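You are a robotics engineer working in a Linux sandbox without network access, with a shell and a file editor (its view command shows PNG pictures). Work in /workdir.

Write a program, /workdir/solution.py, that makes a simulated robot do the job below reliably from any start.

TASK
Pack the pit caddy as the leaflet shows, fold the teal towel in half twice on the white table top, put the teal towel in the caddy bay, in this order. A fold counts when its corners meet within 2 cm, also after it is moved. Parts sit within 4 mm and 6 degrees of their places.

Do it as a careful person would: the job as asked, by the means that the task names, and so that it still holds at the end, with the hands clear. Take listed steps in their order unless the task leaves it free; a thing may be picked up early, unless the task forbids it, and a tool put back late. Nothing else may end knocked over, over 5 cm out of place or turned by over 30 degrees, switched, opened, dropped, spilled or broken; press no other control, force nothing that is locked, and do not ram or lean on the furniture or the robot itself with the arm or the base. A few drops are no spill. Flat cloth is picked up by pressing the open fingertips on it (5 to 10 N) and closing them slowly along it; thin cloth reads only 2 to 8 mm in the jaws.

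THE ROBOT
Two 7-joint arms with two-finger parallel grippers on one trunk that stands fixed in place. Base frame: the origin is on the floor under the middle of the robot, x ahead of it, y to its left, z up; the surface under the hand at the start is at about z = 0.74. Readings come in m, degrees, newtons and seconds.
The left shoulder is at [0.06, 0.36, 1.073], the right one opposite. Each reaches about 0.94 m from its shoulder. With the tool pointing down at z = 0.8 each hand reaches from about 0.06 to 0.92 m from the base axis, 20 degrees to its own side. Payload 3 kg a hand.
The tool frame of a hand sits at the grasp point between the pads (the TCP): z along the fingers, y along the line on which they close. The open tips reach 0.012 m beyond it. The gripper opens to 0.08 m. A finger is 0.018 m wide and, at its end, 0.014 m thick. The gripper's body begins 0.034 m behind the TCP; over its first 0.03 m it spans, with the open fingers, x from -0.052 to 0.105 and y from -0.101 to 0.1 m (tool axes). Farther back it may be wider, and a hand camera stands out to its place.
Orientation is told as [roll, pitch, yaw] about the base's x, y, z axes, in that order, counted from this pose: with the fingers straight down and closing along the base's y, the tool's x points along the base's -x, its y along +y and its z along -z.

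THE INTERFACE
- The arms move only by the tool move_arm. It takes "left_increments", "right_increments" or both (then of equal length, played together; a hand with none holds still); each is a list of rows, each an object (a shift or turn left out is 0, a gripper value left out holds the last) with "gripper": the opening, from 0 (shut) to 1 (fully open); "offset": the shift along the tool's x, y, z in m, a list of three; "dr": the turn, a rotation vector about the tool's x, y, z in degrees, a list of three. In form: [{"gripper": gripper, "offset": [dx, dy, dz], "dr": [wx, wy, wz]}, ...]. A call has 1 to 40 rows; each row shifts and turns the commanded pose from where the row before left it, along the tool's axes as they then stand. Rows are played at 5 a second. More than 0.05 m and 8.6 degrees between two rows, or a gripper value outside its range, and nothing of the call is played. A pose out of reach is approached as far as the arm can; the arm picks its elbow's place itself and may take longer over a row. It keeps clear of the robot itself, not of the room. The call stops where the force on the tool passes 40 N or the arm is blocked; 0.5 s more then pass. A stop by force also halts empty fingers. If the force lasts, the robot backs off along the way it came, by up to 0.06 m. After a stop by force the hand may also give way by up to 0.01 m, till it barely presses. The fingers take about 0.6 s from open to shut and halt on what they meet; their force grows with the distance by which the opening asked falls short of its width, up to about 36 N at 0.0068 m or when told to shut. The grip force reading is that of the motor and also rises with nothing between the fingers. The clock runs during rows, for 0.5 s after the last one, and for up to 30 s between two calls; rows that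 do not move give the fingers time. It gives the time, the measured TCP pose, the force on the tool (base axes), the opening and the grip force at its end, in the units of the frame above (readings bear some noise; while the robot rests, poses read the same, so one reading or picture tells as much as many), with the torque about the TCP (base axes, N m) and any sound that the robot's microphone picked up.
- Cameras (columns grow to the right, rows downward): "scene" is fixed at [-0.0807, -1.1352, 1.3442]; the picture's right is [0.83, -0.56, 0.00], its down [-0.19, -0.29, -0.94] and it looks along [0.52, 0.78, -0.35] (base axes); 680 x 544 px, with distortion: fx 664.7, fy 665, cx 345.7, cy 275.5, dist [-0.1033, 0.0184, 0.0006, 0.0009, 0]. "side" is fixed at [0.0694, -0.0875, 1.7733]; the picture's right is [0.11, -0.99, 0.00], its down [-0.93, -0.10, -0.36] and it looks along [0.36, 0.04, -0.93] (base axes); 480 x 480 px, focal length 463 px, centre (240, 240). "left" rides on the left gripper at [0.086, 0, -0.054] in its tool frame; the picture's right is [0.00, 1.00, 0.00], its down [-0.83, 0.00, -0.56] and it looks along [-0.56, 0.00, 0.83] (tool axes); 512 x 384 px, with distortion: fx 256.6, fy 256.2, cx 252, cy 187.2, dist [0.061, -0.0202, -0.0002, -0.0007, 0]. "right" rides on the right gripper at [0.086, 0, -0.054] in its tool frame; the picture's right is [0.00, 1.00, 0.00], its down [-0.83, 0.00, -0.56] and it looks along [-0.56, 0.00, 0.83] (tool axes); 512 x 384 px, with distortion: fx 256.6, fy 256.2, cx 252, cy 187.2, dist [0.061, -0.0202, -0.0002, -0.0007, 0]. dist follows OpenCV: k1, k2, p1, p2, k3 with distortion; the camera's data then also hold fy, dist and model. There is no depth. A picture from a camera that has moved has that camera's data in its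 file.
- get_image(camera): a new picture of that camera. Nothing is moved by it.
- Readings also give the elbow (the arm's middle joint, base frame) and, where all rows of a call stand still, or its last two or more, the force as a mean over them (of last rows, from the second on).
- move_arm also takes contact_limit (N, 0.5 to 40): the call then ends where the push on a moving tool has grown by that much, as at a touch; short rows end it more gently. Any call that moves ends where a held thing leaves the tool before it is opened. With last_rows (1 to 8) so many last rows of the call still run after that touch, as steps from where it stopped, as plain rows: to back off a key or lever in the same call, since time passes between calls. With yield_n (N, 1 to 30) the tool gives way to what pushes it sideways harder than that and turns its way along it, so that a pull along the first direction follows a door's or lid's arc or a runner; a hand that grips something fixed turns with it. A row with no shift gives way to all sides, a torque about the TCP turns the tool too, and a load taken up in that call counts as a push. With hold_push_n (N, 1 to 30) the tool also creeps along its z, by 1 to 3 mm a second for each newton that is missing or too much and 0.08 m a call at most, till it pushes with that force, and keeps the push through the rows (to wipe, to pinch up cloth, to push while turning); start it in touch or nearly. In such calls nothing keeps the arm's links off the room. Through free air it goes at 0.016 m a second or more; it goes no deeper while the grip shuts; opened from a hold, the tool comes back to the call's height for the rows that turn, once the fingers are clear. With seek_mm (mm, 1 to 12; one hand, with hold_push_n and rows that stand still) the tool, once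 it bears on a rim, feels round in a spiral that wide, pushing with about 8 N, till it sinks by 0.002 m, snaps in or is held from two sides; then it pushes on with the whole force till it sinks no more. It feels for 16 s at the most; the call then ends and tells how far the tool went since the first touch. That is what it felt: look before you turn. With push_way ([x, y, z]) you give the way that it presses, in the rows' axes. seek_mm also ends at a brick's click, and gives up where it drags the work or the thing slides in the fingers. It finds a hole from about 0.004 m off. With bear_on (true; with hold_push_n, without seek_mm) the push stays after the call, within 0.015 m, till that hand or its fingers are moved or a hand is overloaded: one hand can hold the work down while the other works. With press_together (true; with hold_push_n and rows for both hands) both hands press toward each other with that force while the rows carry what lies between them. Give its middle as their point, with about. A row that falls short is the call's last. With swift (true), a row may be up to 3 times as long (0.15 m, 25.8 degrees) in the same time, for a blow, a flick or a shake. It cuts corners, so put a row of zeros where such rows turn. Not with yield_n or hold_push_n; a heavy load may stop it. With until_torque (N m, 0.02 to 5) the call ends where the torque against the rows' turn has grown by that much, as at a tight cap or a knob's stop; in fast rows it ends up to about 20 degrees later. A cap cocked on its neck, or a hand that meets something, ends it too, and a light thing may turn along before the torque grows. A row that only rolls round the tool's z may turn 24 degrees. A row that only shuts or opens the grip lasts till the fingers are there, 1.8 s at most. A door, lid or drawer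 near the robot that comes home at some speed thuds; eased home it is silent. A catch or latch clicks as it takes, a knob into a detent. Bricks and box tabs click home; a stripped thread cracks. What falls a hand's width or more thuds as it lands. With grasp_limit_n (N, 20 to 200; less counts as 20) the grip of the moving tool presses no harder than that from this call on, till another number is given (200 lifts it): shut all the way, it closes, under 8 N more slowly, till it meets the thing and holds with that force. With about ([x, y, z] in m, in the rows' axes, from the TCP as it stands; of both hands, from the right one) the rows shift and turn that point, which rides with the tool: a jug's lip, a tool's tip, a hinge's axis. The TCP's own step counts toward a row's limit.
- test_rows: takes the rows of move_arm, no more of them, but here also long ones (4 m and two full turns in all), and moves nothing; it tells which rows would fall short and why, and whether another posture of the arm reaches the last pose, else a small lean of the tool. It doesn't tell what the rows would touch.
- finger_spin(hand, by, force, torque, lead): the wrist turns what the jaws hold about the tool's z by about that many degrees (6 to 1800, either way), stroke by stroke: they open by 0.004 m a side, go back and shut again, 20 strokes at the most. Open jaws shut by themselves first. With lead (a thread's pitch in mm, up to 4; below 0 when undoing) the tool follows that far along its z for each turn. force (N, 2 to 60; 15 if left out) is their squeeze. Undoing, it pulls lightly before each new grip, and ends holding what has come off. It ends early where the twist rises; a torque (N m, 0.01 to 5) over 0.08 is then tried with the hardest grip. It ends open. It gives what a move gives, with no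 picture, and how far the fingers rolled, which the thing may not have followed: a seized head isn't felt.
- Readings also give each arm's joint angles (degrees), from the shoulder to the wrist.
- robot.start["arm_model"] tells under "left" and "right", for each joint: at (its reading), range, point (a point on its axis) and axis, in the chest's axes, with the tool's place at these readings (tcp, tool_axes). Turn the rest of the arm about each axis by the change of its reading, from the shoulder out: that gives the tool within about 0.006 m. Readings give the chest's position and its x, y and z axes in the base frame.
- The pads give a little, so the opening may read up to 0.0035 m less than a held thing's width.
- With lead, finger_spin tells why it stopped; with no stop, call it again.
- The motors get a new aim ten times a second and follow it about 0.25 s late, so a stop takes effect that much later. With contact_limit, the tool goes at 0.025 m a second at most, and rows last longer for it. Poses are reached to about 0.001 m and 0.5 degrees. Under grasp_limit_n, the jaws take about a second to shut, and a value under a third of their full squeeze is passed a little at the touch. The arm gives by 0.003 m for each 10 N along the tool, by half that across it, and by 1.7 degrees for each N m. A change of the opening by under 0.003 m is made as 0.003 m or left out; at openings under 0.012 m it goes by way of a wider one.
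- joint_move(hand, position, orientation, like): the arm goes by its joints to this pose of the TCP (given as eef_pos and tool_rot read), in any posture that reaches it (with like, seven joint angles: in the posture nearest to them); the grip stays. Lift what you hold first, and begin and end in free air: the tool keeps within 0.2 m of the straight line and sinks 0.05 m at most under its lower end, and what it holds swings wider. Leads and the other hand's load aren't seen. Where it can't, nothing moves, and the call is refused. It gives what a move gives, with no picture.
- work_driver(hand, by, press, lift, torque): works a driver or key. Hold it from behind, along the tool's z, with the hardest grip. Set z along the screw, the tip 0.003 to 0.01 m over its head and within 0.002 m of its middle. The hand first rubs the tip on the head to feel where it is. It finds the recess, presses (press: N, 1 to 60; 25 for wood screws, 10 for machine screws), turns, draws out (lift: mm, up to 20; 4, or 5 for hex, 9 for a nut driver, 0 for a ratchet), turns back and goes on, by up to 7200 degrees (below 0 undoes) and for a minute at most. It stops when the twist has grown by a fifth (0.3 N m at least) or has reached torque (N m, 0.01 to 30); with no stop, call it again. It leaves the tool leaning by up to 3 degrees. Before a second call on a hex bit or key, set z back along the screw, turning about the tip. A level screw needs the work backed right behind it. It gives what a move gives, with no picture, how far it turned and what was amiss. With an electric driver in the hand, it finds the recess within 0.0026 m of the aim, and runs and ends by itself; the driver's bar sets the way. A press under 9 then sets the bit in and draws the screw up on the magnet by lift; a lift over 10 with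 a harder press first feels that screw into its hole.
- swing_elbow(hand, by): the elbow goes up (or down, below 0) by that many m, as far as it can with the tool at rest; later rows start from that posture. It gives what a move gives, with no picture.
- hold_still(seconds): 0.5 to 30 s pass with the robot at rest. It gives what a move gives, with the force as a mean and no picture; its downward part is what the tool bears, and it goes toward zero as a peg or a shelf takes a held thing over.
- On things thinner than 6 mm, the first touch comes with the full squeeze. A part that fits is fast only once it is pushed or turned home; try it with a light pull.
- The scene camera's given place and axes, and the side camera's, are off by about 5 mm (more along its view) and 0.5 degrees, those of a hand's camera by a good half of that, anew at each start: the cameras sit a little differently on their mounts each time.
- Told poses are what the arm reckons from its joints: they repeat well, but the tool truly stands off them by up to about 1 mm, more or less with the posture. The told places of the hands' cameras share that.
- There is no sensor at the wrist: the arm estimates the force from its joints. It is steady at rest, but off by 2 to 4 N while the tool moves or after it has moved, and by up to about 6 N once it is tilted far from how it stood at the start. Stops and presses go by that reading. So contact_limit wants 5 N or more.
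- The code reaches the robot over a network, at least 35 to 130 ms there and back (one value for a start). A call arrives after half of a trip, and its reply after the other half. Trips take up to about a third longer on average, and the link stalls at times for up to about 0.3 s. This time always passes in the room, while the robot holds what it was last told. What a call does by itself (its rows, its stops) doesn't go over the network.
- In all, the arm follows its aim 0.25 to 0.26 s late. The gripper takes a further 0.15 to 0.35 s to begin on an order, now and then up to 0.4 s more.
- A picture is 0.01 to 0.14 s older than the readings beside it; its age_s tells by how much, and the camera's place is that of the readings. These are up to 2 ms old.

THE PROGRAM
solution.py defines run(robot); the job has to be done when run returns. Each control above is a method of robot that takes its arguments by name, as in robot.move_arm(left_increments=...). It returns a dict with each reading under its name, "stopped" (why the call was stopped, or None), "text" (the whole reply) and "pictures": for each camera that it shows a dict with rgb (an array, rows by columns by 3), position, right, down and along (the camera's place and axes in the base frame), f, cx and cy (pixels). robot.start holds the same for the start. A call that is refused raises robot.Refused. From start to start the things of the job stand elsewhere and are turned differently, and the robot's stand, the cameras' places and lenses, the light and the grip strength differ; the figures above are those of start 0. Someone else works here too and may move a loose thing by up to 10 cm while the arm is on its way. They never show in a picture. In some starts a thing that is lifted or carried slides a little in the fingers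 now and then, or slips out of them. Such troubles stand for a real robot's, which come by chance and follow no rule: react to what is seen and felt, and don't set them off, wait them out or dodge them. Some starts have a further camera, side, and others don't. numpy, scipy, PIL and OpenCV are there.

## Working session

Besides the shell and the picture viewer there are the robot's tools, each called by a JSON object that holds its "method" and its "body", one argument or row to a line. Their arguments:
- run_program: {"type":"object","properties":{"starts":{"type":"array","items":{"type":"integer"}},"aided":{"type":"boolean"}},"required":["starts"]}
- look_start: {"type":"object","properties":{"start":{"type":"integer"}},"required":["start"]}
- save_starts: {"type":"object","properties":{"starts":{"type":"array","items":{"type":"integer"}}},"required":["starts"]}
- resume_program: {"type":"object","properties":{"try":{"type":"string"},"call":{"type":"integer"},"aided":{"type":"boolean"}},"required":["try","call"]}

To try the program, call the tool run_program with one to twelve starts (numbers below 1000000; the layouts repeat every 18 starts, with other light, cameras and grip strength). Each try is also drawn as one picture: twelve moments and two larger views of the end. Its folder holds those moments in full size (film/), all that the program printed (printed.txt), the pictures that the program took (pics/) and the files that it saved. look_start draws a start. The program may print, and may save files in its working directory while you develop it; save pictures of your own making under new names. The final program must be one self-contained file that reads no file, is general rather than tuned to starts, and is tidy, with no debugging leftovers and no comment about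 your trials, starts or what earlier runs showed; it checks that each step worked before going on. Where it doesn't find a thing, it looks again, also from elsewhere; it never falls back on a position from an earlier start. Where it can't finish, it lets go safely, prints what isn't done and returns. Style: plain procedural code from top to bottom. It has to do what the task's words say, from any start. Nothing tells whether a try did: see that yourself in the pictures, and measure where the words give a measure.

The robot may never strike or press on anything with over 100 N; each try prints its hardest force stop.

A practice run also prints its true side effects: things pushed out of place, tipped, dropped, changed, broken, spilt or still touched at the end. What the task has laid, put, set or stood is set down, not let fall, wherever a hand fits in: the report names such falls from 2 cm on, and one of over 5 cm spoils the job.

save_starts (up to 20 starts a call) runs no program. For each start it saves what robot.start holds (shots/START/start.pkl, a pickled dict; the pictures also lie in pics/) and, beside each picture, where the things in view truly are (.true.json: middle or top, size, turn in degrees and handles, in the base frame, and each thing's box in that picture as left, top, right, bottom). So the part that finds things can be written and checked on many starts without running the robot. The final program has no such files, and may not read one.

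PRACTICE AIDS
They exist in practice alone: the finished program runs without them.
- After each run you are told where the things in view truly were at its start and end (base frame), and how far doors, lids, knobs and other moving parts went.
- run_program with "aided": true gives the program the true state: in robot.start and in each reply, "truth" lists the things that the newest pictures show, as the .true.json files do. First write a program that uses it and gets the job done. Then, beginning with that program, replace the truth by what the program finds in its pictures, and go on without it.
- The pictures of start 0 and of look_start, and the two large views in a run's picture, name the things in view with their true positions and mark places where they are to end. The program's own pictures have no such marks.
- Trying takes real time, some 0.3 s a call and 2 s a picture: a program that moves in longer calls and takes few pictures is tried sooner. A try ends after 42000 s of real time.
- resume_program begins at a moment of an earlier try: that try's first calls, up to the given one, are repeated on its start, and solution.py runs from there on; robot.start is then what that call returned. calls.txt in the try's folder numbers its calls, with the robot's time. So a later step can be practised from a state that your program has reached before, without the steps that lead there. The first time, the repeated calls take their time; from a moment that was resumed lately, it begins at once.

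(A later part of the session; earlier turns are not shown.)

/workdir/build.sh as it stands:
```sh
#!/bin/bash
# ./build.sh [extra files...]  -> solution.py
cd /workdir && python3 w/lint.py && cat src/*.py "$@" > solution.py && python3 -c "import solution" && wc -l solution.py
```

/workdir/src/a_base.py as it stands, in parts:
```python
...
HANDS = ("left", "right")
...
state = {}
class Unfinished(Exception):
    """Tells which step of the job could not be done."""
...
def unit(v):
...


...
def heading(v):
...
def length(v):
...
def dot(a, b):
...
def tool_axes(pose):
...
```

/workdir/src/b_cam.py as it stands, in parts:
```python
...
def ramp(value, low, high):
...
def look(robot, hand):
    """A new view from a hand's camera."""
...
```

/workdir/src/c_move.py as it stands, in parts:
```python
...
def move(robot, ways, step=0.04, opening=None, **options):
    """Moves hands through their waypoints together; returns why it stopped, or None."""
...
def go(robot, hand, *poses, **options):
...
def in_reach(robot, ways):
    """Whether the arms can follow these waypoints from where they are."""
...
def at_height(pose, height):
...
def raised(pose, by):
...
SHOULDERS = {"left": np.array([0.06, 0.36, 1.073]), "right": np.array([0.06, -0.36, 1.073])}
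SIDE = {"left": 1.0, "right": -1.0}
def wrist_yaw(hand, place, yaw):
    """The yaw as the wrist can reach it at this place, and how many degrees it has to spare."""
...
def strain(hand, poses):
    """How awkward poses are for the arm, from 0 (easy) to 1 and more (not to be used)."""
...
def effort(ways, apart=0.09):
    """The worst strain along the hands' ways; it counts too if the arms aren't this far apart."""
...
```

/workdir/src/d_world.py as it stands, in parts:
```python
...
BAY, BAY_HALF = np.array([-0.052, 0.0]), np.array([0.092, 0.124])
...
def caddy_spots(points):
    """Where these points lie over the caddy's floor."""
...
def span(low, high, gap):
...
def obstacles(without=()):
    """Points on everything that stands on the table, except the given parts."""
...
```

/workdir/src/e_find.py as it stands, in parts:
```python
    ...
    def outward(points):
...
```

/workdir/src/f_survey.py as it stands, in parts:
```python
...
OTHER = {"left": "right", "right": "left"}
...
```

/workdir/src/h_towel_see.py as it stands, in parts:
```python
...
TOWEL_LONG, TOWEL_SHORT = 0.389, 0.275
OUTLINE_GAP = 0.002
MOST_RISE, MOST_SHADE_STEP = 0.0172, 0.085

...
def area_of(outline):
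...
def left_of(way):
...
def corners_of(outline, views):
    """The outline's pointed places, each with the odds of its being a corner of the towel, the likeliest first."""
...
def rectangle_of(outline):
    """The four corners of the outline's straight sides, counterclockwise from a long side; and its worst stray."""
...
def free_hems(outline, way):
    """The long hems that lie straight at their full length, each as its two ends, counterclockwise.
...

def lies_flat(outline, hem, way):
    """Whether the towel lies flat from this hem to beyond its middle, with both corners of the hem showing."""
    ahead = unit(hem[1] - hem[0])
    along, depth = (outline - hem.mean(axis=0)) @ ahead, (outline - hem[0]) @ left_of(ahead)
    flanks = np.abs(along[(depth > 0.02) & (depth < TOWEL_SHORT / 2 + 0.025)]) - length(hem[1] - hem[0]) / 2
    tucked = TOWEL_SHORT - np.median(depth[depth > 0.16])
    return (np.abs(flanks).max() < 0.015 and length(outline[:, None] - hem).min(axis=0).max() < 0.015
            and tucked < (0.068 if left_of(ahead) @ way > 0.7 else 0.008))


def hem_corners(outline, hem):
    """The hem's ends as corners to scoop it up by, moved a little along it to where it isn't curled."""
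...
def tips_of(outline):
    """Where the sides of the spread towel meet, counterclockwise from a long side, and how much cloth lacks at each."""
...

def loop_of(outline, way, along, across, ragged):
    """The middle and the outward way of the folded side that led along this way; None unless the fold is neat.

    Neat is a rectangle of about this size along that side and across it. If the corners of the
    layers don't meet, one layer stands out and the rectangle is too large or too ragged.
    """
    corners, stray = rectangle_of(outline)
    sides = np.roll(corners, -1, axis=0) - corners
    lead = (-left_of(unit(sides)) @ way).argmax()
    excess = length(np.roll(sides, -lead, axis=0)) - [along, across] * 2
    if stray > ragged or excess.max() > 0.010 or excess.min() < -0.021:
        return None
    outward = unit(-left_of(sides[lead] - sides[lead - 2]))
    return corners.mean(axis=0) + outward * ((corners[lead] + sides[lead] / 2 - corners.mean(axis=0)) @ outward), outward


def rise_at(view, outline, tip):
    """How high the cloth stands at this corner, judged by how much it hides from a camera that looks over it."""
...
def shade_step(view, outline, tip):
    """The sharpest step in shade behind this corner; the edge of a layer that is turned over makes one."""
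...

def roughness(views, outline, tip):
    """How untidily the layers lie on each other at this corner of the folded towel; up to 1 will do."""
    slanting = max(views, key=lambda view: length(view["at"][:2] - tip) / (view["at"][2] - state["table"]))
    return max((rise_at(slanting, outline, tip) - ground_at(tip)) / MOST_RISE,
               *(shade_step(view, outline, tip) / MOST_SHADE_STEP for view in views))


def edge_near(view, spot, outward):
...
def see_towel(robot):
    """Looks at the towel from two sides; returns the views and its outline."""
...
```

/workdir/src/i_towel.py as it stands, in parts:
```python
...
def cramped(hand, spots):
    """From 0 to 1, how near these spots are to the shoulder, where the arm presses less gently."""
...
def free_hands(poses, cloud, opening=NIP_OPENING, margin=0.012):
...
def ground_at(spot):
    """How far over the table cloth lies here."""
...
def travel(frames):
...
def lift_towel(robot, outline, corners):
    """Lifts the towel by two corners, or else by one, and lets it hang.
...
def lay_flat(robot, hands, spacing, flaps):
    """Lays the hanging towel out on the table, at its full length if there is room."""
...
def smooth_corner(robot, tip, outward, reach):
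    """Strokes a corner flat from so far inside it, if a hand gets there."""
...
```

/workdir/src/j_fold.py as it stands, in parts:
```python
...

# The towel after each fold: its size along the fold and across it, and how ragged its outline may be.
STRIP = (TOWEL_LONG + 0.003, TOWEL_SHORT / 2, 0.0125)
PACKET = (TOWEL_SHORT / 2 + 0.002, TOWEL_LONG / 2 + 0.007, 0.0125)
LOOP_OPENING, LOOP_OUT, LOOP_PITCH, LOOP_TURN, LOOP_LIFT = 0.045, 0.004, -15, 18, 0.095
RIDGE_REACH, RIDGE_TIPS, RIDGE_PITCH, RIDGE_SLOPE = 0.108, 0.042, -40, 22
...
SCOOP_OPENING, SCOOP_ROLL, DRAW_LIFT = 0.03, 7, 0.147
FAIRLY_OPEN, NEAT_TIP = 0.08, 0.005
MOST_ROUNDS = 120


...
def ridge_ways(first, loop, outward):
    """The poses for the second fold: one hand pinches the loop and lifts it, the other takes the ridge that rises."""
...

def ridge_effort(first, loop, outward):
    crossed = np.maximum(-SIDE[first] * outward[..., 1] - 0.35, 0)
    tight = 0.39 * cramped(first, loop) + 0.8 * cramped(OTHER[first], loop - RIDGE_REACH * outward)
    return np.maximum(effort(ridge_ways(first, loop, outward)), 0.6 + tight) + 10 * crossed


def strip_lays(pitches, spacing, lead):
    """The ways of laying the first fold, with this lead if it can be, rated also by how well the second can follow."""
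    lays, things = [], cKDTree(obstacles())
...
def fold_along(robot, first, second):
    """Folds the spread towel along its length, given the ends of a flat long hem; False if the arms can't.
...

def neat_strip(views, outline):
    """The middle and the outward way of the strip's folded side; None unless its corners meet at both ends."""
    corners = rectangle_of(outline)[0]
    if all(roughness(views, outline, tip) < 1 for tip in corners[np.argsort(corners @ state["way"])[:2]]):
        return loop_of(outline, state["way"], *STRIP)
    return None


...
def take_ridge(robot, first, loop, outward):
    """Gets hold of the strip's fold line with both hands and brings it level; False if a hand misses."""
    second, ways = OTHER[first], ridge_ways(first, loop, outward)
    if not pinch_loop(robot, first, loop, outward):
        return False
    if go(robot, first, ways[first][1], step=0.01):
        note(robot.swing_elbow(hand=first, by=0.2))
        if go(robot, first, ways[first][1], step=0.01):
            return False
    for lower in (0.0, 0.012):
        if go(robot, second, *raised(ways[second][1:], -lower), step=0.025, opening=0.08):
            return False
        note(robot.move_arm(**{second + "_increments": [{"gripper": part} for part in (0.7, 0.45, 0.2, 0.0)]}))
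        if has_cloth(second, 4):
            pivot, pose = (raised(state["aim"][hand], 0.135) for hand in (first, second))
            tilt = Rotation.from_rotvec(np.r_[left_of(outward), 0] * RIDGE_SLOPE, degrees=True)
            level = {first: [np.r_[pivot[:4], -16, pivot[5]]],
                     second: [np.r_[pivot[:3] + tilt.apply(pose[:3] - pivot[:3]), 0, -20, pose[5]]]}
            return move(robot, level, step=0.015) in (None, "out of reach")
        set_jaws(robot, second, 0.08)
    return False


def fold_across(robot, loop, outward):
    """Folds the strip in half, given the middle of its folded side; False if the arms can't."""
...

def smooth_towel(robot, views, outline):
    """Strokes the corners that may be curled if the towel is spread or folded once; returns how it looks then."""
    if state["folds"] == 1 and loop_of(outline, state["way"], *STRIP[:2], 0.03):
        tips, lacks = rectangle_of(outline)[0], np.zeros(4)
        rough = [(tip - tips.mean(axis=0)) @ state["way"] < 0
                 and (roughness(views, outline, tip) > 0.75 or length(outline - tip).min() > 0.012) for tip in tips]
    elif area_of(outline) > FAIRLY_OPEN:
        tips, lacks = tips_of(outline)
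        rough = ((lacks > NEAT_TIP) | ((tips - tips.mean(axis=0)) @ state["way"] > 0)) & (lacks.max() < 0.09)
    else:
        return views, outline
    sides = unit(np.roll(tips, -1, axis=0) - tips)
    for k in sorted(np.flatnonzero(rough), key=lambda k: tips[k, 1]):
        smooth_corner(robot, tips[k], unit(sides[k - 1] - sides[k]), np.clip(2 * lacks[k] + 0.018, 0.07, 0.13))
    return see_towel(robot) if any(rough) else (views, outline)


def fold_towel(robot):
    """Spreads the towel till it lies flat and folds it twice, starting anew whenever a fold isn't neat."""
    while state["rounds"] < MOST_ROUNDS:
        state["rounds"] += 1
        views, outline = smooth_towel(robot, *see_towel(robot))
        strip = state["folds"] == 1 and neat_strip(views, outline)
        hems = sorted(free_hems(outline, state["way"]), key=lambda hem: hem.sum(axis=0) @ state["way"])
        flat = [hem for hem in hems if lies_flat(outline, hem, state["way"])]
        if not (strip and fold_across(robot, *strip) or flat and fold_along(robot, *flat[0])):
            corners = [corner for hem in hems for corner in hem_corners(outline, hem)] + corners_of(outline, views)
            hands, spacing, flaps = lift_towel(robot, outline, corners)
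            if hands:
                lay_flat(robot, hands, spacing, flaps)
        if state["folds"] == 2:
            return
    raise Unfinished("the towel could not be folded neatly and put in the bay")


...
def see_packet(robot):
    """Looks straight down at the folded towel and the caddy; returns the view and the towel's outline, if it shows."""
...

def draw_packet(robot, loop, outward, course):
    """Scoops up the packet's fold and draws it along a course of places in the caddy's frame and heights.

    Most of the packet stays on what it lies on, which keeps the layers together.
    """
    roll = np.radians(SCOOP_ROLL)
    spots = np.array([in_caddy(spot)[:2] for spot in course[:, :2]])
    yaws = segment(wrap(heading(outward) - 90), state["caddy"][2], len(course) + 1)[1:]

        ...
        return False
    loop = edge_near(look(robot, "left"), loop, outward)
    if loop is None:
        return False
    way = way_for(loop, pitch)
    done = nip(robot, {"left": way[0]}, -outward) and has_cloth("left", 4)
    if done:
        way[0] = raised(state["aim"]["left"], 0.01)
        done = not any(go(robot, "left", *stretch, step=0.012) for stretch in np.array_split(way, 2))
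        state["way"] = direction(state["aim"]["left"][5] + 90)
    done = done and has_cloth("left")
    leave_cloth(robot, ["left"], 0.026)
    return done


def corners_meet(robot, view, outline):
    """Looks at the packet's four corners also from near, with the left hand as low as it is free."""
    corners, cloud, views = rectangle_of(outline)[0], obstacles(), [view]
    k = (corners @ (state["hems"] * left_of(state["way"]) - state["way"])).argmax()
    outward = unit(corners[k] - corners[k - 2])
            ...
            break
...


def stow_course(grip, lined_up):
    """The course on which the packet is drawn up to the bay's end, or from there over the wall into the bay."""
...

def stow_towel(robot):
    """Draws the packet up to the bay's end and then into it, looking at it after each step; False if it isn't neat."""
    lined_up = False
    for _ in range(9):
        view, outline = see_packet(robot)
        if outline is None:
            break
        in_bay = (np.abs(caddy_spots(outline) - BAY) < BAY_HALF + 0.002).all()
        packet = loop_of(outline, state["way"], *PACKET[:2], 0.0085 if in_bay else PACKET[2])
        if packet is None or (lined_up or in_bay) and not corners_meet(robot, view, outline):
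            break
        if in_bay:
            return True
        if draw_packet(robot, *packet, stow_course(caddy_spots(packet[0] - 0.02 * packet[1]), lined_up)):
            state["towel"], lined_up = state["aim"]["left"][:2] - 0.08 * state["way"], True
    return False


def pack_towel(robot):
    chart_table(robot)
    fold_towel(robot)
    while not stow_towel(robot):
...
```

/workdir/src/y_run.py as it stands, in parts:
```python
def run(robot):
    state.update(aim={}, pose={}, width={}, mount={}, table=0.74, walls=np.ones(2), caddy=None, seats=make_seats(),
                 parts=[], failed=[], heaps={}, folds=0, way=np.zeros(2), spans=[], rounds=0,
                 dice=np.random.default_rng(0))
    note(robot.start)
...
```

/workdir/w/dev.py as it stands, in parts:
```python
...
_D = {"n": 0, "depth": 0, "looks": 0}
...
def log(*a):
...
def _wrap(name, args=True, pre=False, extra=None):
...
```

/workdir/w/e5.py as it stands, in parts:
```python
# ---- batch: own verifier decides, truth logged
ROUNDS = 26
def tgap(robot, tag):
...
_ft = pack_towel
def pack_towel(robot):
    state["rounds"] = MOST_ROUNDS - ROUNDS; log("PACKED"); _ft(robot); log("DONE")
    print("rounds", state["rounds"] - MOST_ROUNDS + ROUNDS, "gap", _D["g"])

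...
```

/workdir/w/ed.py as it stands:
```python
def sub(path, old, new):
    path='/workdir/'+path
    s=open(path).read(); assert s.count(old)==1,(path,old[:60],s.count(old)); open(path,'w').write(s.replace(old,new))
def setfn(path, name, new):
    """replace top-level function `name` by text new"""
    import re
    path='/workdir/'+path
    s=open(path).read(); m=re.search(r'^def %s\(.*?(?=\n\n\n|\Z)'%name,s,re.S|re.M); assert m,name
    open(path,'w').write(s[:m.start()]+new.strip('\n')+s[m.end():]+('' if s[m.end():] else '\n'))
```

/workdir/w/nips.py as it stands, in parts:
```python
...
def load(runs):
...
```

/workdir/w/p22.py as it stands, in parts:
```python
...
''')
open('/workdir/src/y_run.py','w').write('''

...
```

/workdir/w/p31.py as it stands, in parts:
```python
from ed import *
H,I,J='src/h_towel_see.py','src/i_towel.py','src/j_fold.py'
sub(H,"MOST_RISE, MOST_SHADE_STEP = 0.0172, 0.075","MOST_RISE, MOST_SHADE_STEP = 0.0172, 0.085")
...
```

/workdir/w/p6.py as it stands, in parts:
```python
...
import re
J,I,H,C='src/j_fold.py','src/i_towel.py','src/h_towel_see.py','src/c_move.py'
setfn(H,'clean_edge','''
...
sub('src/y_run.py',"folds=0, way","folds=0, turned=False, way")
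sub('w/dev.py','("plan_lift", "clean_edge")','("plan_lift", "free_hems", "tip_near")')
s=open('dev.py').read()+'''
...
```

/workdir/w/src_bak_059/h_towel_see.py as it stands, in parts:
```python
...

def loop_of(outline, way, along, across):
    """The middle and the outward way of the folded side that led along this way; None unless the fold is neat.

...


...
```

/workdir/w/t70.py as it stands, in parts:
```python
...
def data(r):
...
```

```bash
cd /workdir/w; sed -i 's/^rows=\[\]/rows=[]; S.state["table"]=.74/' t80.py; python3 t80.py | head -48
```

```text
 23 103_start84 l loop 0.55 -0.07 out   59 stretch 0.396 tilt  26  28 eff 0.83 [ 154  103   26 -139]   short1
 24 103_start81 l loop 0.55 -0.07 out   60 stretch 0.397 tilt  26  28 eff 0.82 [ 154  102   27 -139]   short0
 24 101_start63 l loop 0.55 -0.07 out   60 stretch 0.400 tilt  26  28 eff 0.81 [ 154  102   26 -139] OOR GIVEUP short15
 24 104_start99 l loop 0.55 -0.07 out   60 stretch 0.394 tilt  25  29 eff 0.84 [ 155   76   16 -110]   short0
 24 103_start84 l loop 0.55 -0.08 out   60 stretch 0.391 tilt  25  29 eff 0.86 [ 155  100   27 -138]   short1
 24 104_start99 l loop 0.55 -0.07 out   61 stretch 0.395 tilt  25  29 eff 0.84 [ 155   76   17 -111] OOR GIVEUP short15
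 26 096_start45 l loop 0.55 -0.10 out   60 stretch 0.387 tilt  23  31 eff 0.90    short0
 27 102_start74 l loop 0.55 -0.12 out   60 stretch 0.386 tilt  22  32 eff 0.92 [ 157   94   31 -139] OOR GIVEUP short15
 27 096_start43 l loop 0.60 -0.02 out   61 stretch 0.451 tilt  28  26 eff 0.63    short0
 28 096_start43 l loop 0.57 -0.10 out   60 stretch 0.414 tilt  23  30 eff 0.77    short0
 28 096_start43 l loop 0.57 -0.10 out   60 stretch 0.410 tilt  23  31 eff 0.80    short0
 29 103_start85 l loop 0.60 -0.08 out   60 stretch 0.435 tilt  25  29 eff 0.66 [ 147   96   25 -135] OOR GIVEUP short15
 30 104_start87 l loop 0.58 -0.07 out   63 stretch 0.428 tilt  23  31 eff 0.71 [ 150   68   18 -108]   short0
 30 101_start69 l loop 0.57 -0.12 out   60 stretch 0.410 tilt  21  32 eff 0.82 [ 152   92   30 -137]   short0
 30 101_start65 l loop 0.57 -0.13 out   60 stretch 0.409 tilt  21  32 eff 0.82 [ 152   92   31 -137]   short0
 30 101_start67 l loop 0.58 -0.13 out   60 stretch 0.411 tilt  21  32 eff 0.82 [ 152   91   30 -136]   short0
 30 101_start62 l loop 0.60 -0.03 out    0 stretch 0.460 tilt  26 -28 eff 0.60 [149 -52  -8 108]   short0
 30 104_start87 l loop 0.60 -0.07 out   61 stretch 0.443 tilt  24  30 eff 0.63 [ 147   66   16 -105]   short0
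 30 097_start51 l loop 0.58 -0.12 out   60 stretch 0.414 tilt  21  32 eff 0.80    short0
 30 096_start44 l loop 0.60 -0.03 out    0 stretch 0.457 tilt  25 -29 eff 0.60    short0
 31 097_start51 l loop 0.57 -0.12 out   61 stretch 0.412 tilt  20  33 eff 0.82    short0
 31 096_start49 l loop 0.58 -0.14 out   59 stretch 0.411 tilt  20  33 eff 0.82    short0
 32 097_start56 l loop 0.55 -0.17 out   59 stretch 0.387 tilt  17  35 eff 0.97    short1
 32 104_start88 r loop 0.67 -0.06 out  -10 stretch 0.540 tilt  32  22 eff 0.61 [129 -58  15  83]   short0
 32 101_start66 l loop 0.55 -0.18 out   60 stretch 0.385 tilt  16  35 eff 0.99 [ 157   86   34 -139]   short1
 32 097_start56 l loop 0.55 -0.18 out   60 stretch 0.390 tilt  17  35 eff 0.96    short1
 32 104_start90 l loop 0.60 -0.12 out   60 stretch 0.436 tilt  21  32 eff 0.70 [ 149   65   20 -109]   short0
 33 097_start56 l loop 0.55 -0.17 out   60 stretch 0.390 tilt  16  35 eff 0.97    short1
 33 104_start91 l loop 0.60 -0.12 out   61 stretch 0.438 tilt  21  32 eff 0.70 [ 148   67   23 -111]   short1
 33 096_start42 l loop 0.58 -0.01 out   -0 stretch 0.463 tilt  23 -30 eff 0.60    short0
 33 104_start89 l loop 0.61 -0.12 out   60 stretch 0.443 tilt  21  32 eff 0.67 [ 147   64   20 -108]   short1
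 33 096_start38 l loop 0.57 -0.17 out   60 stretch 0.404 tilt  17  35 eff 0.90    short0
 33 097_start60 l loop 0.57 -0.01 out   -0 stretch 0.461 tilt  23 -31 eff 0.60    short0
 33 102_start71 l loop 0.60 -0.12 out   61 stretch 0.440 tilt  21  32 eff 0.69 [ 147   88   30 -135]   short1
 34 101_start68 l loop 0.63 -0.01 out   -0 stretch 0.495 tilt  26 -28 eff 0.74 [139 -67   0 119]   short0
 34 097_start53 l loop 0.58 -0.16 out   60 stretch 0.413 tilt  18  35 eff 0.85    short1
 34 104_start95 l loop 0.60 -0.12 out   62 stretch 0.438 tilt  20  33 eff 0.71 [ 148   64   22 -110]   short0
 34 096_start41 l loop 0.58 -0.17 out   60 stretch 0.413 tilt  17  35 eff 0.85   GIVEUP short0
 34 102_start75 l loop 0.67 0.07 out   10 stretch 0.553 tilt  31 -22 eff 0.65 [124 -81   1 118]   short0
 34 097_start58 l loop 0.57 -0.17 out   60 stretch 0.409 tilt  17  35 eff 0.88    short1
 34 097_start58 l loop 0.57 -0.17 out   60 stretch 0.410 tilt  17  35 eff 0.88    short0
 34 097_start54 l loop 0.57 -0.18 out   60 stretch 0.408 tilt  17  35 eff 0.89    short0
 34 097_start59 l loop 0.57 -0.17 out   60 stretch 0.409 tilt  17  35 eff 0.88    short0
 34 096_start48 l loop 0.55 -0.20 out   60 stretch 0.392 tilt  15  36 eff 0.98    short0
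 34 097_start55 l loop 0.58 -0.17 out   60 stretch 0.412 tilt  17  35 eff 0.86    short4
 34 097_start58 l loop 0.57 -0.17 out   60 stretch 0.411 tilt  17  35 eff 0.87    short0
 34 102_start72 l loop 0.60 -0.15 out   60 stretch 0.431 tilt  19  34 eff 0.75 [ 149   84   32 -135]   short5
 35 103_start85 l loop 0.62 -0.12 out   60 stretch 0.456 tilt  21  32 eff 0.62 [ 145   86   29 -133]   short0
```

```bash
cd /workdir/w; cp -r ../src src_bak_104b; cat > t81.py <<'E'
from lk import *
seen=pickle.load(open('layouts.pkl','rb'))
def bend(first,loop,out):
    sec=S.OTHER[first]; take=S.ridge_ways(first,loop,out)[sec][2]; f=S.tool_axes(take)[:,2]; fl=take[:3]-.207*f-S.SHOULDERS[sec]
    return 10+100*S.length(fl)-np.degrees(np.arcsin(f[:2]@S.unit(fl[:2])))
old=S.ridge_effort
def new(first, loop, outward):
    second, ways = S.OTHER[first], S.ridge_ways(first, loop, outward)
    return np.maximum(old(first,loop,outward), S.strain(second, ways[second][...,2,:])+float(sys.argv[1]))
for k,d in sorted(seen.items()):
    if k in(1,4,5,12,13,10,8): continue
    S.state.update(pickle.load(open(d+'/state.pkl','rb'))); S.state['way']=np.zeros(2); S.state['parts']=[]
    txt=''
    for fn in(old,new):
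      S.ridge_effort=fn
      L=S.strip_lays({'left':-15,'right':-15},.35,0)
      for lead in(1,-1):
        Q=sorted([l for l in L if l[1][3]==lead],key=lambda l:l[0])
        if not Q: txt+=' none'; continue
        c,f,w=Q[0]; loop=f[:2]+.015*S.travel(f); e=[fn(h,loop,S.travel(f)) for h in S.HANDS]; h=S.HANDS[np.argmin(e)]
        txt+=' |%+d c%.1f %.2f %.2f %3d %s%.2f b%2.0f L%.2f'%(lead,c-1.5,*f[:3],h[0],min(e),bend(h,loop,S.travel(f)),S.length(w['left'][-1,:2]-w['left'][0,:2]))
    print('%2d'%k,txt)
E
python3 t81.py 0.35
```

```text
 0  |+1 c2.2 0.59 -0.13  60 l0.69 b32 L0.26 |-1 c2.5 0.44 -0.25  30 r0.92 b100 L0.26 |+1 c2.2 0.59 -0.15  60 l0.72 b34 L0.26 |-1 c2.8 0.49 -0.30  60 r0.82 b76 L0.26
 2  |+1 c2.0 0.59 -0.18  50 l0.80 b26 L0.26 |-1 c2.4 0.44 -0.26  30 r0.92 b100 L0.26 |+1 c2.1 0.57 -0.16  60 l0.83 b32 L0.26 |-1 c2.4 0.42 -0.23  30 r0.96 b96 L0.26
 3  |+1 c2.2 0.67 0.09  20 l0.60 b30 L0.26 |-1 c2.0 0.42 0.07 -10 l0.77 b109 L0.26 |+1 c2.2 0.67 0.07  10 l0.67 b35 L0.26 |-1 c2.0 0.42 0.07 -10 l0.77 b109 L0.26
 6  |+1 c2.2 0.69 -0.10 -20 r0.60 b32 L0.26 |-1 c2.0 0.44 -0.03  20 r0.68 b104 L0.26 |+1 c2.4 0.69 -0.08 -10 r0.77 b36 L0.26 |-1 c2.0 0.44 -0.03  20 r0.68 b104 L0.26
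 7  |+1 c2.2 0.59 -0.08  60 l0.61 b29 L0.26 |-1 c2.0 0.44 -0.08  10 r0.75 b112 L0.26 |+1 c2.3 0.69 -0.15 -20 r0.60 b37 L0.26 |-1 c2.1 0.42 -0.08  10 r0.79 b109 L0.26
 9  |+1 c2.0 0.57 -0.08  60 l0.72 b27 L0.26 |-1 c2.1 0.44 -0.11  20 r0.78 b105 L0.26 |+1 c2.1 0.62 -0.13  60 l0.60 b35 L0.26 |-1 c2.1 0.44 -0.11  20 r0.78 b105 L0.26
11  |+1 c2.1 0.62 -0.13  60 l0.60 b35 L0.26 |-1 c2.1 0.44 -0.11  10 r0.78 b112 L0.26 |+1 c2.1 0.62 -0.13  60 l0.60 b35 L0.26 |-1 c2.3 0.42 -0.11  10 r0.82 b110 L0.26
14  |+1 c2.1 0.67 0.04  10 l0.64 b32 L0.26 |-1 c2.1 0.42 0.07 -10 l0.77 b109 L0.26 |+1 c2.3 0.69 0.07  10 l0.76 b35 L0.26 |-1 c2.1 0.42 0.07 -10 l0.77 b109 L0.26
15  |+1 c2.1 0.62 -0.13  60 l0.60 b35 L0.26 |-1 c2.2 0.45 -0.15  20 r0.83 b106 L0.26 |+1 c2.1 0.62 -0.13  60 l0.60 b35 L0.26 |-1 c2.3 0.42 -0.10  10 r0.82 b110 L0.26
16  |+1 c2.1 0.69 -0.11 -20 r0.60 b32 L0.26 |-1 c2.1 0.44 -0.08  10 r0.75 b112 L0.26 |+1 c2.2 0.69 -0.08 -10 r0.77 b37 L0.26 |-1 c2.1 0.44 -0.06  10 r0.81 b111 L0.26
17  |+1 c2.2 0.60 -0.13  60 l0.68 b32 L0.26 |-1 c2.5 0.45 -0.25  30 r0.91 b100 L0.26 |+1 c2.3 0.62 -0.13  60 l0.60 b35 L0.26 |-1 c2.8 0.50 -0.30  60 r0.82 b76 L0.26
```

```bash
cd /workdir/w; cat > p20.py <<'E'
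from ed import *
setfn('src/c_move.py','strain','''def wrist_posture(hand, poses):
    """How far the wrist is from the shoulder, and by about how many degrees the hand bends down from the forearm."""
    fingers = tool_axes(poses)[..., 2]
    wrist = poses[..., :3] - 0.207 * fingers - SHOULDERS[hand]
    stretch = length(wrist)
    return stretch, 10 + 100 * stretch - np.degrees(np.arcsin(dot(fingers[..., :2], unit(wrist[..., :2]))))


def strain(hand, poses):
    """How awkward poses are for the arm, from 0 (easy) to 1 and more (not to be used)."""
    stretch, bend = wrist_posture(hand, poses)
    return np.max([0 * stretch, (stretch - 0.68) / 0.11, (0.42 - stretch) / 0.12, (40 - bend) / 20,
                   (60 - wrist_yaw(hand, poses, poses[..., 5])[1]) / 45], axis=0)
''')
H='src/h_towel_see.py'; J='src/j_fold.py'
sub(H,'MOST_RISE, MOST_SHADE_STEP = 0.0172, 0.085','MOST_SHADE_STEP = 0.085')
setfn(H,'lies_flat','''def flat_hem(outline, lack):
    """A hem from which the towel lies flat to beyond its middle, with at most this much lacking at any corner."""
    way = state["way"]
    for hem in sorted(free_hems(outline, way), key=lambda ends: ends.sum(axis=0) @ way):
        ahead = unit(hem[1] - hem[0])
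        along, depth = (outline - hem.mean(axis=0)) @ ahead, (outline - hem[0]) @ left_of(ahead)
        flanks = np.abs(along[(depth > 0.02) & (depth < TOWEL_SHORT / 2 + 0.025)]) - length(hem[1] - hem[0]) / 2
        tucked = TOWEL_SHORT - np.median(depth[depth > 0.16])
        lacks = length(outline[:, None] - np.vstack([hem, tips_of(outline)[0]])).min(axis=0)
        if (flanks.min() > -0.024 and flanks.max() < 0.015 and lacks.max() < lack
                and tucked < (0.068 if left_of(ahead) @ way > 0.7 else 0.008)):
            return tuple(hem)
    return None
''')
sub(H,'def loop_of(outline, way, along, across, ragged):','def loop_of(outline, way, along, across):')
sub(H,'if stray > ragged or','if stray > 0.024 or')
setfn(H,'roughness','''def roughness(views, outline, tip):
    """How far the layers stand up or fall short at this corner of the folded towel; endless if one is turned over."""
    if max(shade_step(view, outline, tip) for view in views) > MOST_SHADE_STEP:
        return np.inf
    slanting = max(views, key=lambda view: length(view["at"][:2] - tip) / (view["at"][2] - state["table"]))
    return max(rise_at(slanting, outline, tip) - ground_at(tip), length(outline - tip).min())
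''')
sub(J,'''# The towel after each fold: its size along the fold and across it, and how ragged its outline may be.
STRIP = (TOWEL_LONG + 0.003, TOWEL_SHORT / 2, 0.0125)
PACKET = (TOWEL_SHORT / 2 + 0.002, TOWEL_LONG / 2 + 0.007, 0.0125)
''','''# The towel after each fold: its size along the fold and across it, and how rough its corners may be.
STRIP, STRIP_ROUGHNESS = (TOWEL_LONG + 0.003, TOWEL_SHORT / 2), 0.0172
PACKET, PACKET_ROUGHNESS = (TOWEL_SHORT / 2 + 0.002, TOWEL_LONG / 2 + 0.007), 0.0127
''')
sub(J,'''FAIRLY_OPEN, NEAT_TIP = 0.08, 0.005
MOST_ROUNDS = 120
''','''MOST_SECONDS = 7200
''')
setfn(J,'ridge_effort','''def ridge_effort(first, loop, outward):
    """How hard the second fold is; a wrist that is nearly straight at the ridge may flip over as it rises."""
    second, ways = OTHER[first], ridge_ways(first, loop, outward)
    crossed = np.maximum(-SIDE[first] * outward[..., 1] - 0.35, 0)
    tight = 0.39 * cramped(first, loop) + 0.8 * cramped(second, loop - RIDGE_REACH * outward)
    straight = 0.39 * ramp(wrist_posture(second, ways[second][..., 2, :])[1], 34, 25)
    return np.max([effort(ways), 0.6 + tight, 0.6 + straight], axis=0) + 10 * crossed
''')
setfn(J,'neat_strip','''def neat_strip(views, outline):
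    """The middle and the outward way of the strip's folded side; None unless its corners meet at both ends."""
    corners = rectangle_of(outline)[0]
    if all(roughness(views, outline, tip) < STRIP_ROUGHNESS for tip in corners[np.argsort(corners @ state["way"])[:2]]):
        return loop_of(outline, state["way"], *STRIP)
    return None
''')
sub(J,'''            return move(robot, level, step=0.015) in (None, "out of reach")''','''            if not in_reach(robot, level):
                level[second][0][4] = RIDGE_PITCH
            return move(robot, level, step=0.015) in (None, "out of reach")''')
setfn(J,'smooth_towel','''def smooth_towel(robot, views, outline):
    """Strokes the corners that may be curled if the towel lies flat or is folded once; returns how it looks then."""
    if state["folds"] == 1 and loop_of(outline, state["way"], *STRIP):
        tips, lacks = rectangle_of(outline)[0], np.zeros(4)
        rough = [(tip - tips.mean(axis=0)) @ state["way"] < 0 and roughness(views, outline, tip) > 0.0102 for tip in tips]
    elif flat_hem(outline, 0.02):
        tips, lacks = tips_of(outline)
        rough = (lacks > 0.005) | ((tips - tips.mean(axis=0)) @ state["way"] > 0)
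    else:
        return views, outline
    sides = unit(np.roll(tips, -1, axis=0) - tips)
    for k in sorted(np.flatnonzero(rough), key=lambda k: tips[k, 1]):
        smooth_corner(robot, tips[k], unit(sides[k - 1] - sides[k]), np.clip(2 * lacks[k] + 0.018, 0.07, 0.13))
    return see_towel(robot) if any(rough) else (views, outline)
''')
setfn(J,'fold_towel','''def fold_towel(robot):
    """Spreads the towel till it lies flat and folds it twice, starting anew whenever a fold isn't neat."""
    while state["reply"]["t"] < MOST_SECONDS:
        views, outline = smooth_towel(robot, *see_towel(robot))
        strip, hem = state["folds"] == 1 and neat_strip(views, outline), flat_hem(outline, 0.0145)
        if not (strip and fold_across(robot, *strip) or hem and fold_along(robot, *hem)):
            corners = [corner for ends in free_hems(outline, state["way"]) for corner in hem_corners(outline, ends)]
            hands, spacing, flaps = lift_towel(robot, outline, corners + corners_of(outline, views))
            if hands:
                lay_flat(robot, hands, spacing, flaps)
        if state["folds"] == 2:
            return
    raise Unfinished("the towel could not be folded neatly and put in the bay")
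''')
sub(J,'def draw_packet(robot, loop, outward, course):','def draw_packet(robot, loop, outward, course, last_step):')
sub(J,'''        done = not any(go(robot, "left", *stretch, step=0.012) for stretch in np.array_split(way, 2))
''','''        rising, sinking = np.array_split(way, 2)
        done = not (go(robot, "left", *rising, step=0.012) or go(robot, "left", *sinking, step=last_step))
''')
setfn(J,'corners_meet','''def packet_corner(outline):
    """Where the towel's four corners lie on each other, and the way outward there."""
    corners = rectangle_of(outline)[0]
    k = (corners @ (state["hems"] * left_of(state["way"]) - state["way"])).argmax()
    return corners[k], unit(corners[k] - corners[k - 2])


def corners_meet(robot, view, outline):
    """Looks at the packet's four corners also from near, with the left hand as low as it is free."""
    (tip, outward), cloud, views = packet_corner(outline), obstacles(), [view]
    for height, inside in product(span(0.065, 0.165, 0.025), (0.124, 0.08)):
        place = tip - inside * outward
        pose = np.r_[place, state["table"] + height, 0, 0, wrist_yaw("left", place, heading(outward))[0]]
        way = [at_height(state["aim"]["left"], 0.2), at_height(pose, 0.2), pose]
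        if free_hands([pose, raised(pose, 0.04)], cloud, 0.08) and in_reach(robot, {"left": way}):
            go(robot, "left", *way, opening=0.08)
            views.append(look(robot, "left"))
            go(robot, "left", way[1])
            break
    return roughness(views, outline, tip) < PACKET_ROUGHNESS
''')
setfn(J,'stow_towel','''def stow_towel(robot):
    """Draws the packet up to the bay's end and then into it, looking at it after each step; False if it isn't neat."""
    lined_up, strokes = False, 0
    for _ in range(11):
        view, outline = see_packet(robot)
        packet = outline is not None and loop_of(outline, state["way"], *PACKET)
        if not packet:
            break
        in_bay = (np.abs(caddy_spots(outline) - BAY) < BAY_HALF + 0.002).all()
        course = stow_course(caddy_spots(packet[0] - 0.02 * packet[1]), lined_up)
        if (lined_up or in_bay) and not corners_meet(robot, view, outline):
            if in_bay or strokes == 2:
                break
            smooth_corner(robot, *packet_corner(outline), 0.07)
            strokes += 1
        elif in_bay:
            return True
        elif draw_packet(robot, *packet, course, 0.012 if lined_up else 0.003):
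            state["towel"], lined_up = state["aim"]["left"][:2] - 0.08 * state["way"], True
    return False
''')
sub('src/y_run.py','spans=[], rounds=0,\n                 dice','spans=[], dice')
E
python3 p20.py; cd ..; grep -n -A22 "^def hop\|^def look_from\|^def park\|^def rest_pose\|^def unwind" src/*.py | cut -d- -f3- | cut -c1-140 | head -120; grep -n "BAY\b.*=\|BAY_HALF.*=\|CADDY_HALF.*=" src/[a-g]*.py | head; grep -n -A25 "^def check_caddy" src/*.py | cut -d- -f3-
```

```text
src/f_survey.py:10:def rest_pose(hand):
    """Where a hand waits, out of the other one's way."""
    y = max(0.42, state["caddy"][1] + 0.05) if hand == "left" else -0.52
    return np.array([0.46, y, state["table"] + 0.34, 0, 20, 0])


src/f_survey.py:16:def hop(robot, goals, **options):
    """Moves hands to their poses, straight up first where they are low."""
    ways = {}
    for hand, goal in goals.items():
        here = state["aim"][hand]
        ways[hand] = [np.r_[here[:2], max(here[2], min(goal[2], state["table"] + SAFE_HEIGHT)), here[3:]], goal]
    return move(robot, ways, **options)


src/f_survey.py:25:def park(robot):
    """Takes both hands to where they wait, one at a time if the arms are in each other's way."""
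    if hop(robot, {hand: rest_pose(hand) for hand in HANDS}, opening=0.08):
        for hand in HANDS * 2:
            go(robot, hand, state["aim"][hand] + [0, 0.08 * SIDE[hand], 0, 0, 0, 0], rest_pose(hand), step=0.02)


src/f_survey.py:32:def unwind(robot):
    """Turns back a shoulder or a wrist that has wound itself up toward its stop."""
    for hand in HANDS:
        joints, pose = state["reply"][hand + "_joint angles"], rest_pose(hand).tolist()
        if abs(joints[2]) > 90 or abs(joints[4]) > 110:
            park(robot)
            with suppress(robot.Refused):
                note(robot.joint_move(hand=hand, position=pose[:3], orientation=pose[3:], like=[0, 0, 0, 130, 0, 80, 0]),
                     exact=[hand])


def first_looks(robot):
    """Calibrates the hands' cameras and finds the caddy and the leaflet."""
    views = []
    for left_y, right_y in ((0.33, -0.20), (0.55, -0.05), (0.10, -0.45)):
        hop(robot, {hand: [0.52, y, state["table"] + 0.38, 0, 25, 0] for hand, y in zip(HANDS, (left_y, right_y))},
            opening=0.08)
        for hand in HANDS:
            if hand not in state["mount"]:
                view = make_view(robot.get_image(camera=hand)["pictures"][hand])
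                mount, share = find_mount(view, state["pose"][hand])
                if share > 0.6:
                    state["mount"][hand] = mount

src/f_survey.py:92:def look_from(robot, hand, pose):
    hop(robot, {hand: pose, OTHER[hand]: rest_pose(OTHER[hand])}, opening=0.08)
    return look(robot, hand)


def table_cells(gap):
    """Points on the table round the caddy and on the floor of its bay."""
    x, y = state["caddy"][:2]
    cells = block([x - 0.24, y - 0.64, state["table"]], [x + 0.48, y + 0.34, state["table"]], gap)
    spots = caddy_spots(cells)
    in_bay = (np.abs(spots - BAY) < BAY_HALF - 0.01).all(axis=1)
    cells[in_bay, 2] += CADDY_FLOOR
    ahead, aside = ((cells[:, :2] - state["leaflet"][:2]) @ turn(state["leaflet"][2])[:2, :2]).T
    on_leaflet = (ahead > -0.005) & (np.abs(aside) < LEAFLET_HALF)
    return cells[(in_bay | (np.abs(spots) > CADDY_HALF + 0.01).any(axis=1)) & ~on_leaflet]


def survey(robot):
    """Finds the caddy, the parts that are still loose and the heaps of cloth."""
    wanted = Counter((seat["kind"], seat["colour"]) for seat in state["seats"] if not seat["filled"])
    views, found = [], {key: [] for key in wanted}

    def in_doubt(key):
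src/d_world.py:6:CADDY_HALF = np.array([0.1478, 0.1277])
src/d_world.py:14:BAY, BAY_HALF = np.array([-0.052, 0.0]), np.array([0.092, 0.124])
src/e_find.py:237:    inner = inner[(np.abs(inner[:, :2]) > CADDY_HALF - 0.02).any(axis=1)]
src/f_survey.py:102:    in_bay = (np.abs(spots - BAY) < BAY_HALF - 0.01).all(axis=1)
src/f_survey.py:106:    return cells[(in_bay | (np.abs(spots) > CADDY_HALF + 0.01).any(axis=1)) & ~on_leaflet]
src/g_pack.py:366:def check_caddy(robot):
    """Looks whether the packed parts still sit in their places; the top wheel stands for the whole stack."""
    doubtful = state["seats"][3:]
    for aside in (0.0, -0.07, 0.06):
        view = look_from(robot, "left", np.r_[in_caddy([0.15, aside], 0.27), 0, 25, 0])
        follow_caddy(view)
        doubtful = [seat for seat in doubtful if not sits_in(view, seat)]
        if not doubtful:
            return
    raise Unfinished(", ".join(f"a {seat['colour']} {seat['kind']} is no longer in its place" for seat in doubtful))
```

```bash
cd /workdir; ./build.sh 2>&1 | tail -3 | cut -c1-300; cd w; cat > t82.py <<'E'
from t70 import *
from collections import defaultdict
T=defaultdict(list); ALL=defaultdict(list)
def info(e):
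    o,tc=e['o'],e['tc']
    if tc is None or S.area_of(o)<.08: return None
    tips,_=S.tips_of(o); j=S.length(tc[:,None,:2]-tips).argmin(1)
    if len(set(j))<4: return None
    return dict(miss=S.length(o[:,None]-tips).min(0)[j],d=S.length(tc[:,:2]-tips[j]),z=tc[:,2]-.74,held=((tips-tips.mean(0))@e['way']>0)[j],face=np.sign(S.area_of(tips[j])),hem=bool(S.free_hems(o,e['way'])))
for r in ('101','102','103','104'):
    for R in data(r):
        for a,b in zip(R,R[1:]):
            if b['kind']!='L': continue
            A,B=info(a),info(b)
            if not A or not A['hem']: continue
            kind='flip' if a['way']@b['way']>0 else 'nat'
            ALL[kind,'okcorners' if A['miss'].max()<.0145 else 'hembad' if A['miss'][~A['held']].max()>=.0145 else 'heldbad'].append('F' if B and (S.state.update(way=b['way']) or S.flat_hem(b['o'],.0145)) else 'n' if B and S.flat_hem(b['o'],.02) else 'h' if B and B['hem'] else '-')
            if not B: continue
            for k in range(4):
                if A['miss'][k]>.0145:
                    T['flip' if A['face']!=B['face'] else 'nat','held' if A['held'][k] else 'hem','->','held' if B['held'][k] else 'hem'].append('%d/%d>%d/%d'%(1000*A['miss'][k],1000*A['z'][k],1000*B['miss'][k],1000*B['z'][k]))
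for k,v in sorted(T.items()): print(k,*v)
for k,v in sorted(ALL.items()): print(k,''.join(v))
E
python3 t82.py
```

```text
undefined set() shadow {('project', 'flat'), ('likeness', 'product'), ('fill_seat', 'lift'), ('add', 'shift'), ('straight_run', 'run'), ('seat_goal', 'lift'), ('finger_mask', 'block')}
unused [] long lines 11
2406 solution.py
('flip', 'held', '->', 'hem') 23/1>15/15 14/1>7/1 14/1>10/11 22/1>21/18 16/1>11/23 22/1>7/21 18/1>10/26
('flip', 'hem', '->', 'held') 22/18>7/1 19/3>12/34
('flip', 'hem', '->', 'hem') 15/1>13/14
('nat', 'held', '->', 'hem') 21/26>3/19 15/1>8/1 14/1>25/1 16/22>15/22 14/1>11/2 17/1>22/1 16/13>6/8 14/15>21/19 32/1>20/19 16/20>16/16 19/1>13/1 27/7>12/14 16/1>23/2 25/1>4/2 17/4>23/1 29/1>27/1
('nat', 'hem', '->', 'held') 18/18>2/17 24/1>7/1 22/13>3/20 15/2>12/1 14/10>2/17 15/1>14/1 16/10>1/22 21/21>5/23 21/1>0/9 15/22>13/9 15/3>7/6 19/22>11/30 24/1>2/1 24/30>26/14 15/5>14/1 22/20>10/6 24/1>11/1 19/19>32/1 18/18>16/20 22/7>19/1 16/16>9/22 14/12>3/1 18/20>11/10 18/1>16/3 19/1>17/1 17/1>3/1 17/16>17/17 17/1>28/1 29/2>11/11 22/1>21/5 27/20>18/20 25/1>13/5 19/3>14/1 17/1>15/1 20/1>34/1
('nat', 'hem', '->', 'hem') 14/17>9/18 17/17>14/16 21/19>19/19 20/19>9/20 14/17>18/18 17/1>18/1
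('flip', 'heldbad') nFFh-Fh
('flip', 'hembad') -F-Fhh-hh
('flip', 'okcorners') FFhn-FFFF-FFnFFhFFFFFFFFFFnF--hFFFFFFFFhF-FF-FnFhn-nFnFFFF-
('nat', 'heldbad') n-hFhh
('nat', 'hembad') n-FFhnnnFnhhnh-hnFhhnnFFnnnnhFhnhh-h
('nat', 'okcorners') Fn-FF-FhFnnhFnFnnFhFnFF
```

```bash
cd /workdir/w; grep -n "rounds\|lies_flat\|MOST_R\|FAIRLY\|NEAT_TIP" dev.py t43.py ../src/*.py | cut -c1-200; sed -n '120,$p' dev.py | cut -c1-220; cat t43.py | cut -c1-220
```

```text
dev.py:136:_wrap("pinch_loop", args=False); _wrap("lies_flat", args=False); _wrap("pat_tip", pre=True); _wrap("look_at_tip")
t43.py:6:st=pickle.load(open('/workdir/runs/%s/state.pkl'%run,'rb')); S.state.update(st); S.state.update(spans=[],failed=[],rounds=0,folds=0,way=np.array([1.,0]))
    name = "s%02d_see.png" % _D["snaps"]; im = cv2.imread(name); hi = centre_of(o) + .26
    px = lambda p: (int((hi[1] - p[1]) / .0012), int((hi[0] - p[0]) / .0012))
    for p in poses.values():
        for s in (-1, 1): cv2.circle(im, px(p[:2] + s * .032 * direction(p[5] + 90)), 5, (255, 255, 255), 2)
    cv2.imwrite(name, im); return picks, poses

def scene_snap(robot, tag):
    im = robot.get_image(camera="scene")["pictures"]["scene"]["rgb"][:, :, ::-1]
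    cv2.imwrite("h%02d_%s.jpg" % (_D.get("snaps", 0), tag), im)
_ho = hang_out
def hang_out(robot, hands):
    r = _ho(robot, hands); log("HANG", r, state["width"])
    if _D.get("shake_snaps"): scene_snap(robot, "b")
    return r
_wrap("fold_down", args=False, pre=True); _wrap("corner_near")

_wrap("pinch_loop", args=False); _wrap("lies_flat", args=False); _wrap("pat_tip", pre=True); _wrap("look_at_tip")
# fake-robot crash test of the towel part
from lk import *
from scipy.spatial.transform import Rotation
import time
run='097_start50'
st=pickle.load(open('/workdir/runs/%s/state.pkl'%run,'rb')); S.state.update(st); S.state.update(spans=[],failed=[],rounds=0,folds=0,way=np.array([1.,0]))
class R:
    class Refused(Exception): pass
    pose={h:S.rest_pose(h) for h in S.HANDS}; w={h:.08 for h in S.HANDS}; n=0
    def rep(s):
        d={'stopped':None,'text':'','t':0}
        for h in S.HANDS: d.update({h+'_eef_pos':list(s.pose[h][:3]),h+'_tool_rot':list(s.pose[h][3:]),h+'_gripper_width':max(s.w[h],.0035),h+'_elbow':S.arm_points(h,s.pose[h])[0],h+'_joint angles':[0]*7})
        return d
    def move_arm(s,**k):
        import json; json.dumps(k); s.n+=1
        for h in S.HANDS:
            rows=k.get(h+'_increments',[]); assert len(rows)<=40
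            for r in rows:
                A=S.tool_axes(s.pose[h]); o=np.array(r.get('offset',[0,0,0.])); dr=np.array(r.get('dr',[0,0,0.])); assert np.linalg.norm(o)<=.05 and np.linalg.norm(dr)<=8.6,(o,dr)
                s.pose[h]=S.pose_from(s.pose[h][:3]+A@o,A@Rotation.from_rotvec(dr,degrees=True).as_matrix())
                if 'gripper' in r: s.w[h]=r['gripper']*.08
        assert any(h+'_increments' in k for h in S.HANDS)
        return s.rep()
    def test_rows(s,**k): return {'text':''}
    def swing_elbow(s,**k): return s.rep()
r=R(); S.state['aim']={}; S.note(r.rep())
def rect(c,a,b,yaw,cut=0):
    P=np.array([[-a,-b],[a,-b],[a,b-cut],[a-cut,b],[-a,b],[-a,-b]])/2; L=np.vstack([S.segment(p,q,int(np.linalg.norm(q-p)/.002)+2)[:-1] for p,q in zip(P,P[1:])]); return c+L@S.turn(yaw)[:2,:2].T
seq=iter([.12,.12,.06,0,0,0,0,0])
def see_towel(robot):
    S.stand_back(robot); x,y=.5,-.1
    S.move(robot,S.abreast({h:S.roomy(h,[x-.09*s,y+.145*s,1.1,0,-3,-90*s]) for h,s in S.SIDE.items()}),opening=.08)
    o=rect(S.state['towel'],.389,.275/(1+S.state['folds']),S.heading(S.state['way'])+90,next(seq)); S.flatness=lambda *a:1
    print('see',S.state['folds']); return [],o
def see_packet(robot):
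    S.stand_back(robot); c=S.state['towel']
    if np.abs(S.caddy_spots(c)-S.BAY).max()<.03: c=S.in_caddy(S.BAY)[:2]
    print('packet',S.caddy_spots(c)); return None,rect(c,.2,.14,S.heading(S.state['way']))
S.see_towel=see_towel; S.see_packet=see_packet; S.look=lambda *a:None; S.edge_near=lambda v,s,o:s; S.chart_table=lambda r:None
for n in ('corners_meet','fold_along','fold_across','lay_flat','draw_packet','give_up','stow_towel'):
    def w(f,n):
        def g(*a,**k):
            t=time.time(); x=f(*a,**k); print(n,x,round(time.time()-t,1)); return x
        return g
    setattr(S,n,w(getattr(S,n),n))
_c=S.corners_meet
S.roughness=lambda *a:0.8
S.state['towel']=np.array([.52,S.state['caddy'][1]-.42]); S.pack_towel(r); print(r.n)
```

```bash
cd /workdir/w; python3 - <<'E'
from ed import *
sub('w/t43.py','S.roughness=lambda *a:0.8','_r=iter([.011,.011,.011,.011,.014,.01]); S.roughness=lambda *a:next(_r,.008)')
sub('w/e5.py','ROUNDS = 26','MOST_SECONDS = 2150')
sub('w/e5.py','''    state["rounds"] = MOST_ROUNDS - ROUNDS; log("PACKED"); _ft(robot); log("DONE")
    print("rounds", state["rounds"] - MOST_ROUNDS + ROUNDS, "gap", _D["g"])''','''    log("PACKED"); _ft(robot); log("DONE")
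    print("t", state["reply"]["t"], "gap", _D["g"])''')
sub('w/dev.py','_wrap("lies_flat", args=False)','_wrap("flat_hem")')
E
python3 t43.py | tr '\n' ';' | cut -c1-1500; echo; cat > t83.py <<'E'
from t79 import *
from collections import defaultdict
T=defaultdict(list)
for e in data():
    if e['run'][:3]<'103': continue
    o,w,tc=e['o'],e['way'],e['tc']; S.state.update(e['raw'][0]['state'])
    if e['folds']==1:
        if not S.loop_of(o,w,*S.STRIP): k='strip no loop'
        else: k='strip %s'%bool(S.neat_strip([view(x) for x in e['raw']],o))
        g=S.length(tc[[0,2]]-tc[[1,3]]).max()
    else:
        g=S.length(tc[:,None]-tc).max()
        if not S.loop_of(o,w,*S.PACKET): k='packet no loop'
        elif len(e['raw'])==1: k='packet first'
        else: k='packet bay=%s %s'%(e['bay'],S.roughness([view(x) for x in e['raw']],o,S.packet_corner(o)[0])<S.PACKET_ROUGHNESS)
    T[k].append(int(g*1000))
for k,v in sorted(T.items()): print(k,*sorted(v))
E
python3 t83.py
```

```text
see 0;lay_flat None 0.2;see 0;lay_flat None 0.2;see 0;lay_flat None 0.2;see 0;see 0;fold_along True 0.8;see 1;see 1;fold_across True 0.1;packet [-0.057  -0.4427];draw_packet True 0.0;packet [-0.0464125 -0.2927   ];corners_meet False 0.0;packet [-0.0464125 -0.2927   ];corners_meet True 0.0;draw_packet True 0.0;packet [-5.20000000e-02  1.00689686e-17];corners_meet True 0.0;stow_towel True 0.1;176;

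packet bay=False False 15 21 21 23 25 27 35 52
packet bay=False True 8 9 12 13 14 14 17 19 20 24 37
packet bay=True False 15 18 21
packet bay=True True 6 8 8 9 10 12 12 12 17 21
packet first 10 11 12 14 15 15 16 17 18 19 19 21 22 24 25 26 28 32 35 39 52
packet no loop 6 8 8 9 10 12 12 12 15 17 21 21 29 49 58 187
strip False 9 17 17 18 20 20 24 26 27 27 28 28 29 30 30 34 36 38 40 43 46 49 52 53 55
strip True 5 5 6 6 7 7 7 8 8 8 8 9 10 10 11 12 12 13 14 14 15 15 16 18 19 19 20 21 22 22 24 26 29 31 32 34 34 43 49 50 52 54
strip no loop 33 35 39 43
```

```bash
cd /workdir; ./build.sh w/dev.py w/e5.py | tail -1
```

```text
2569 solution.py
```

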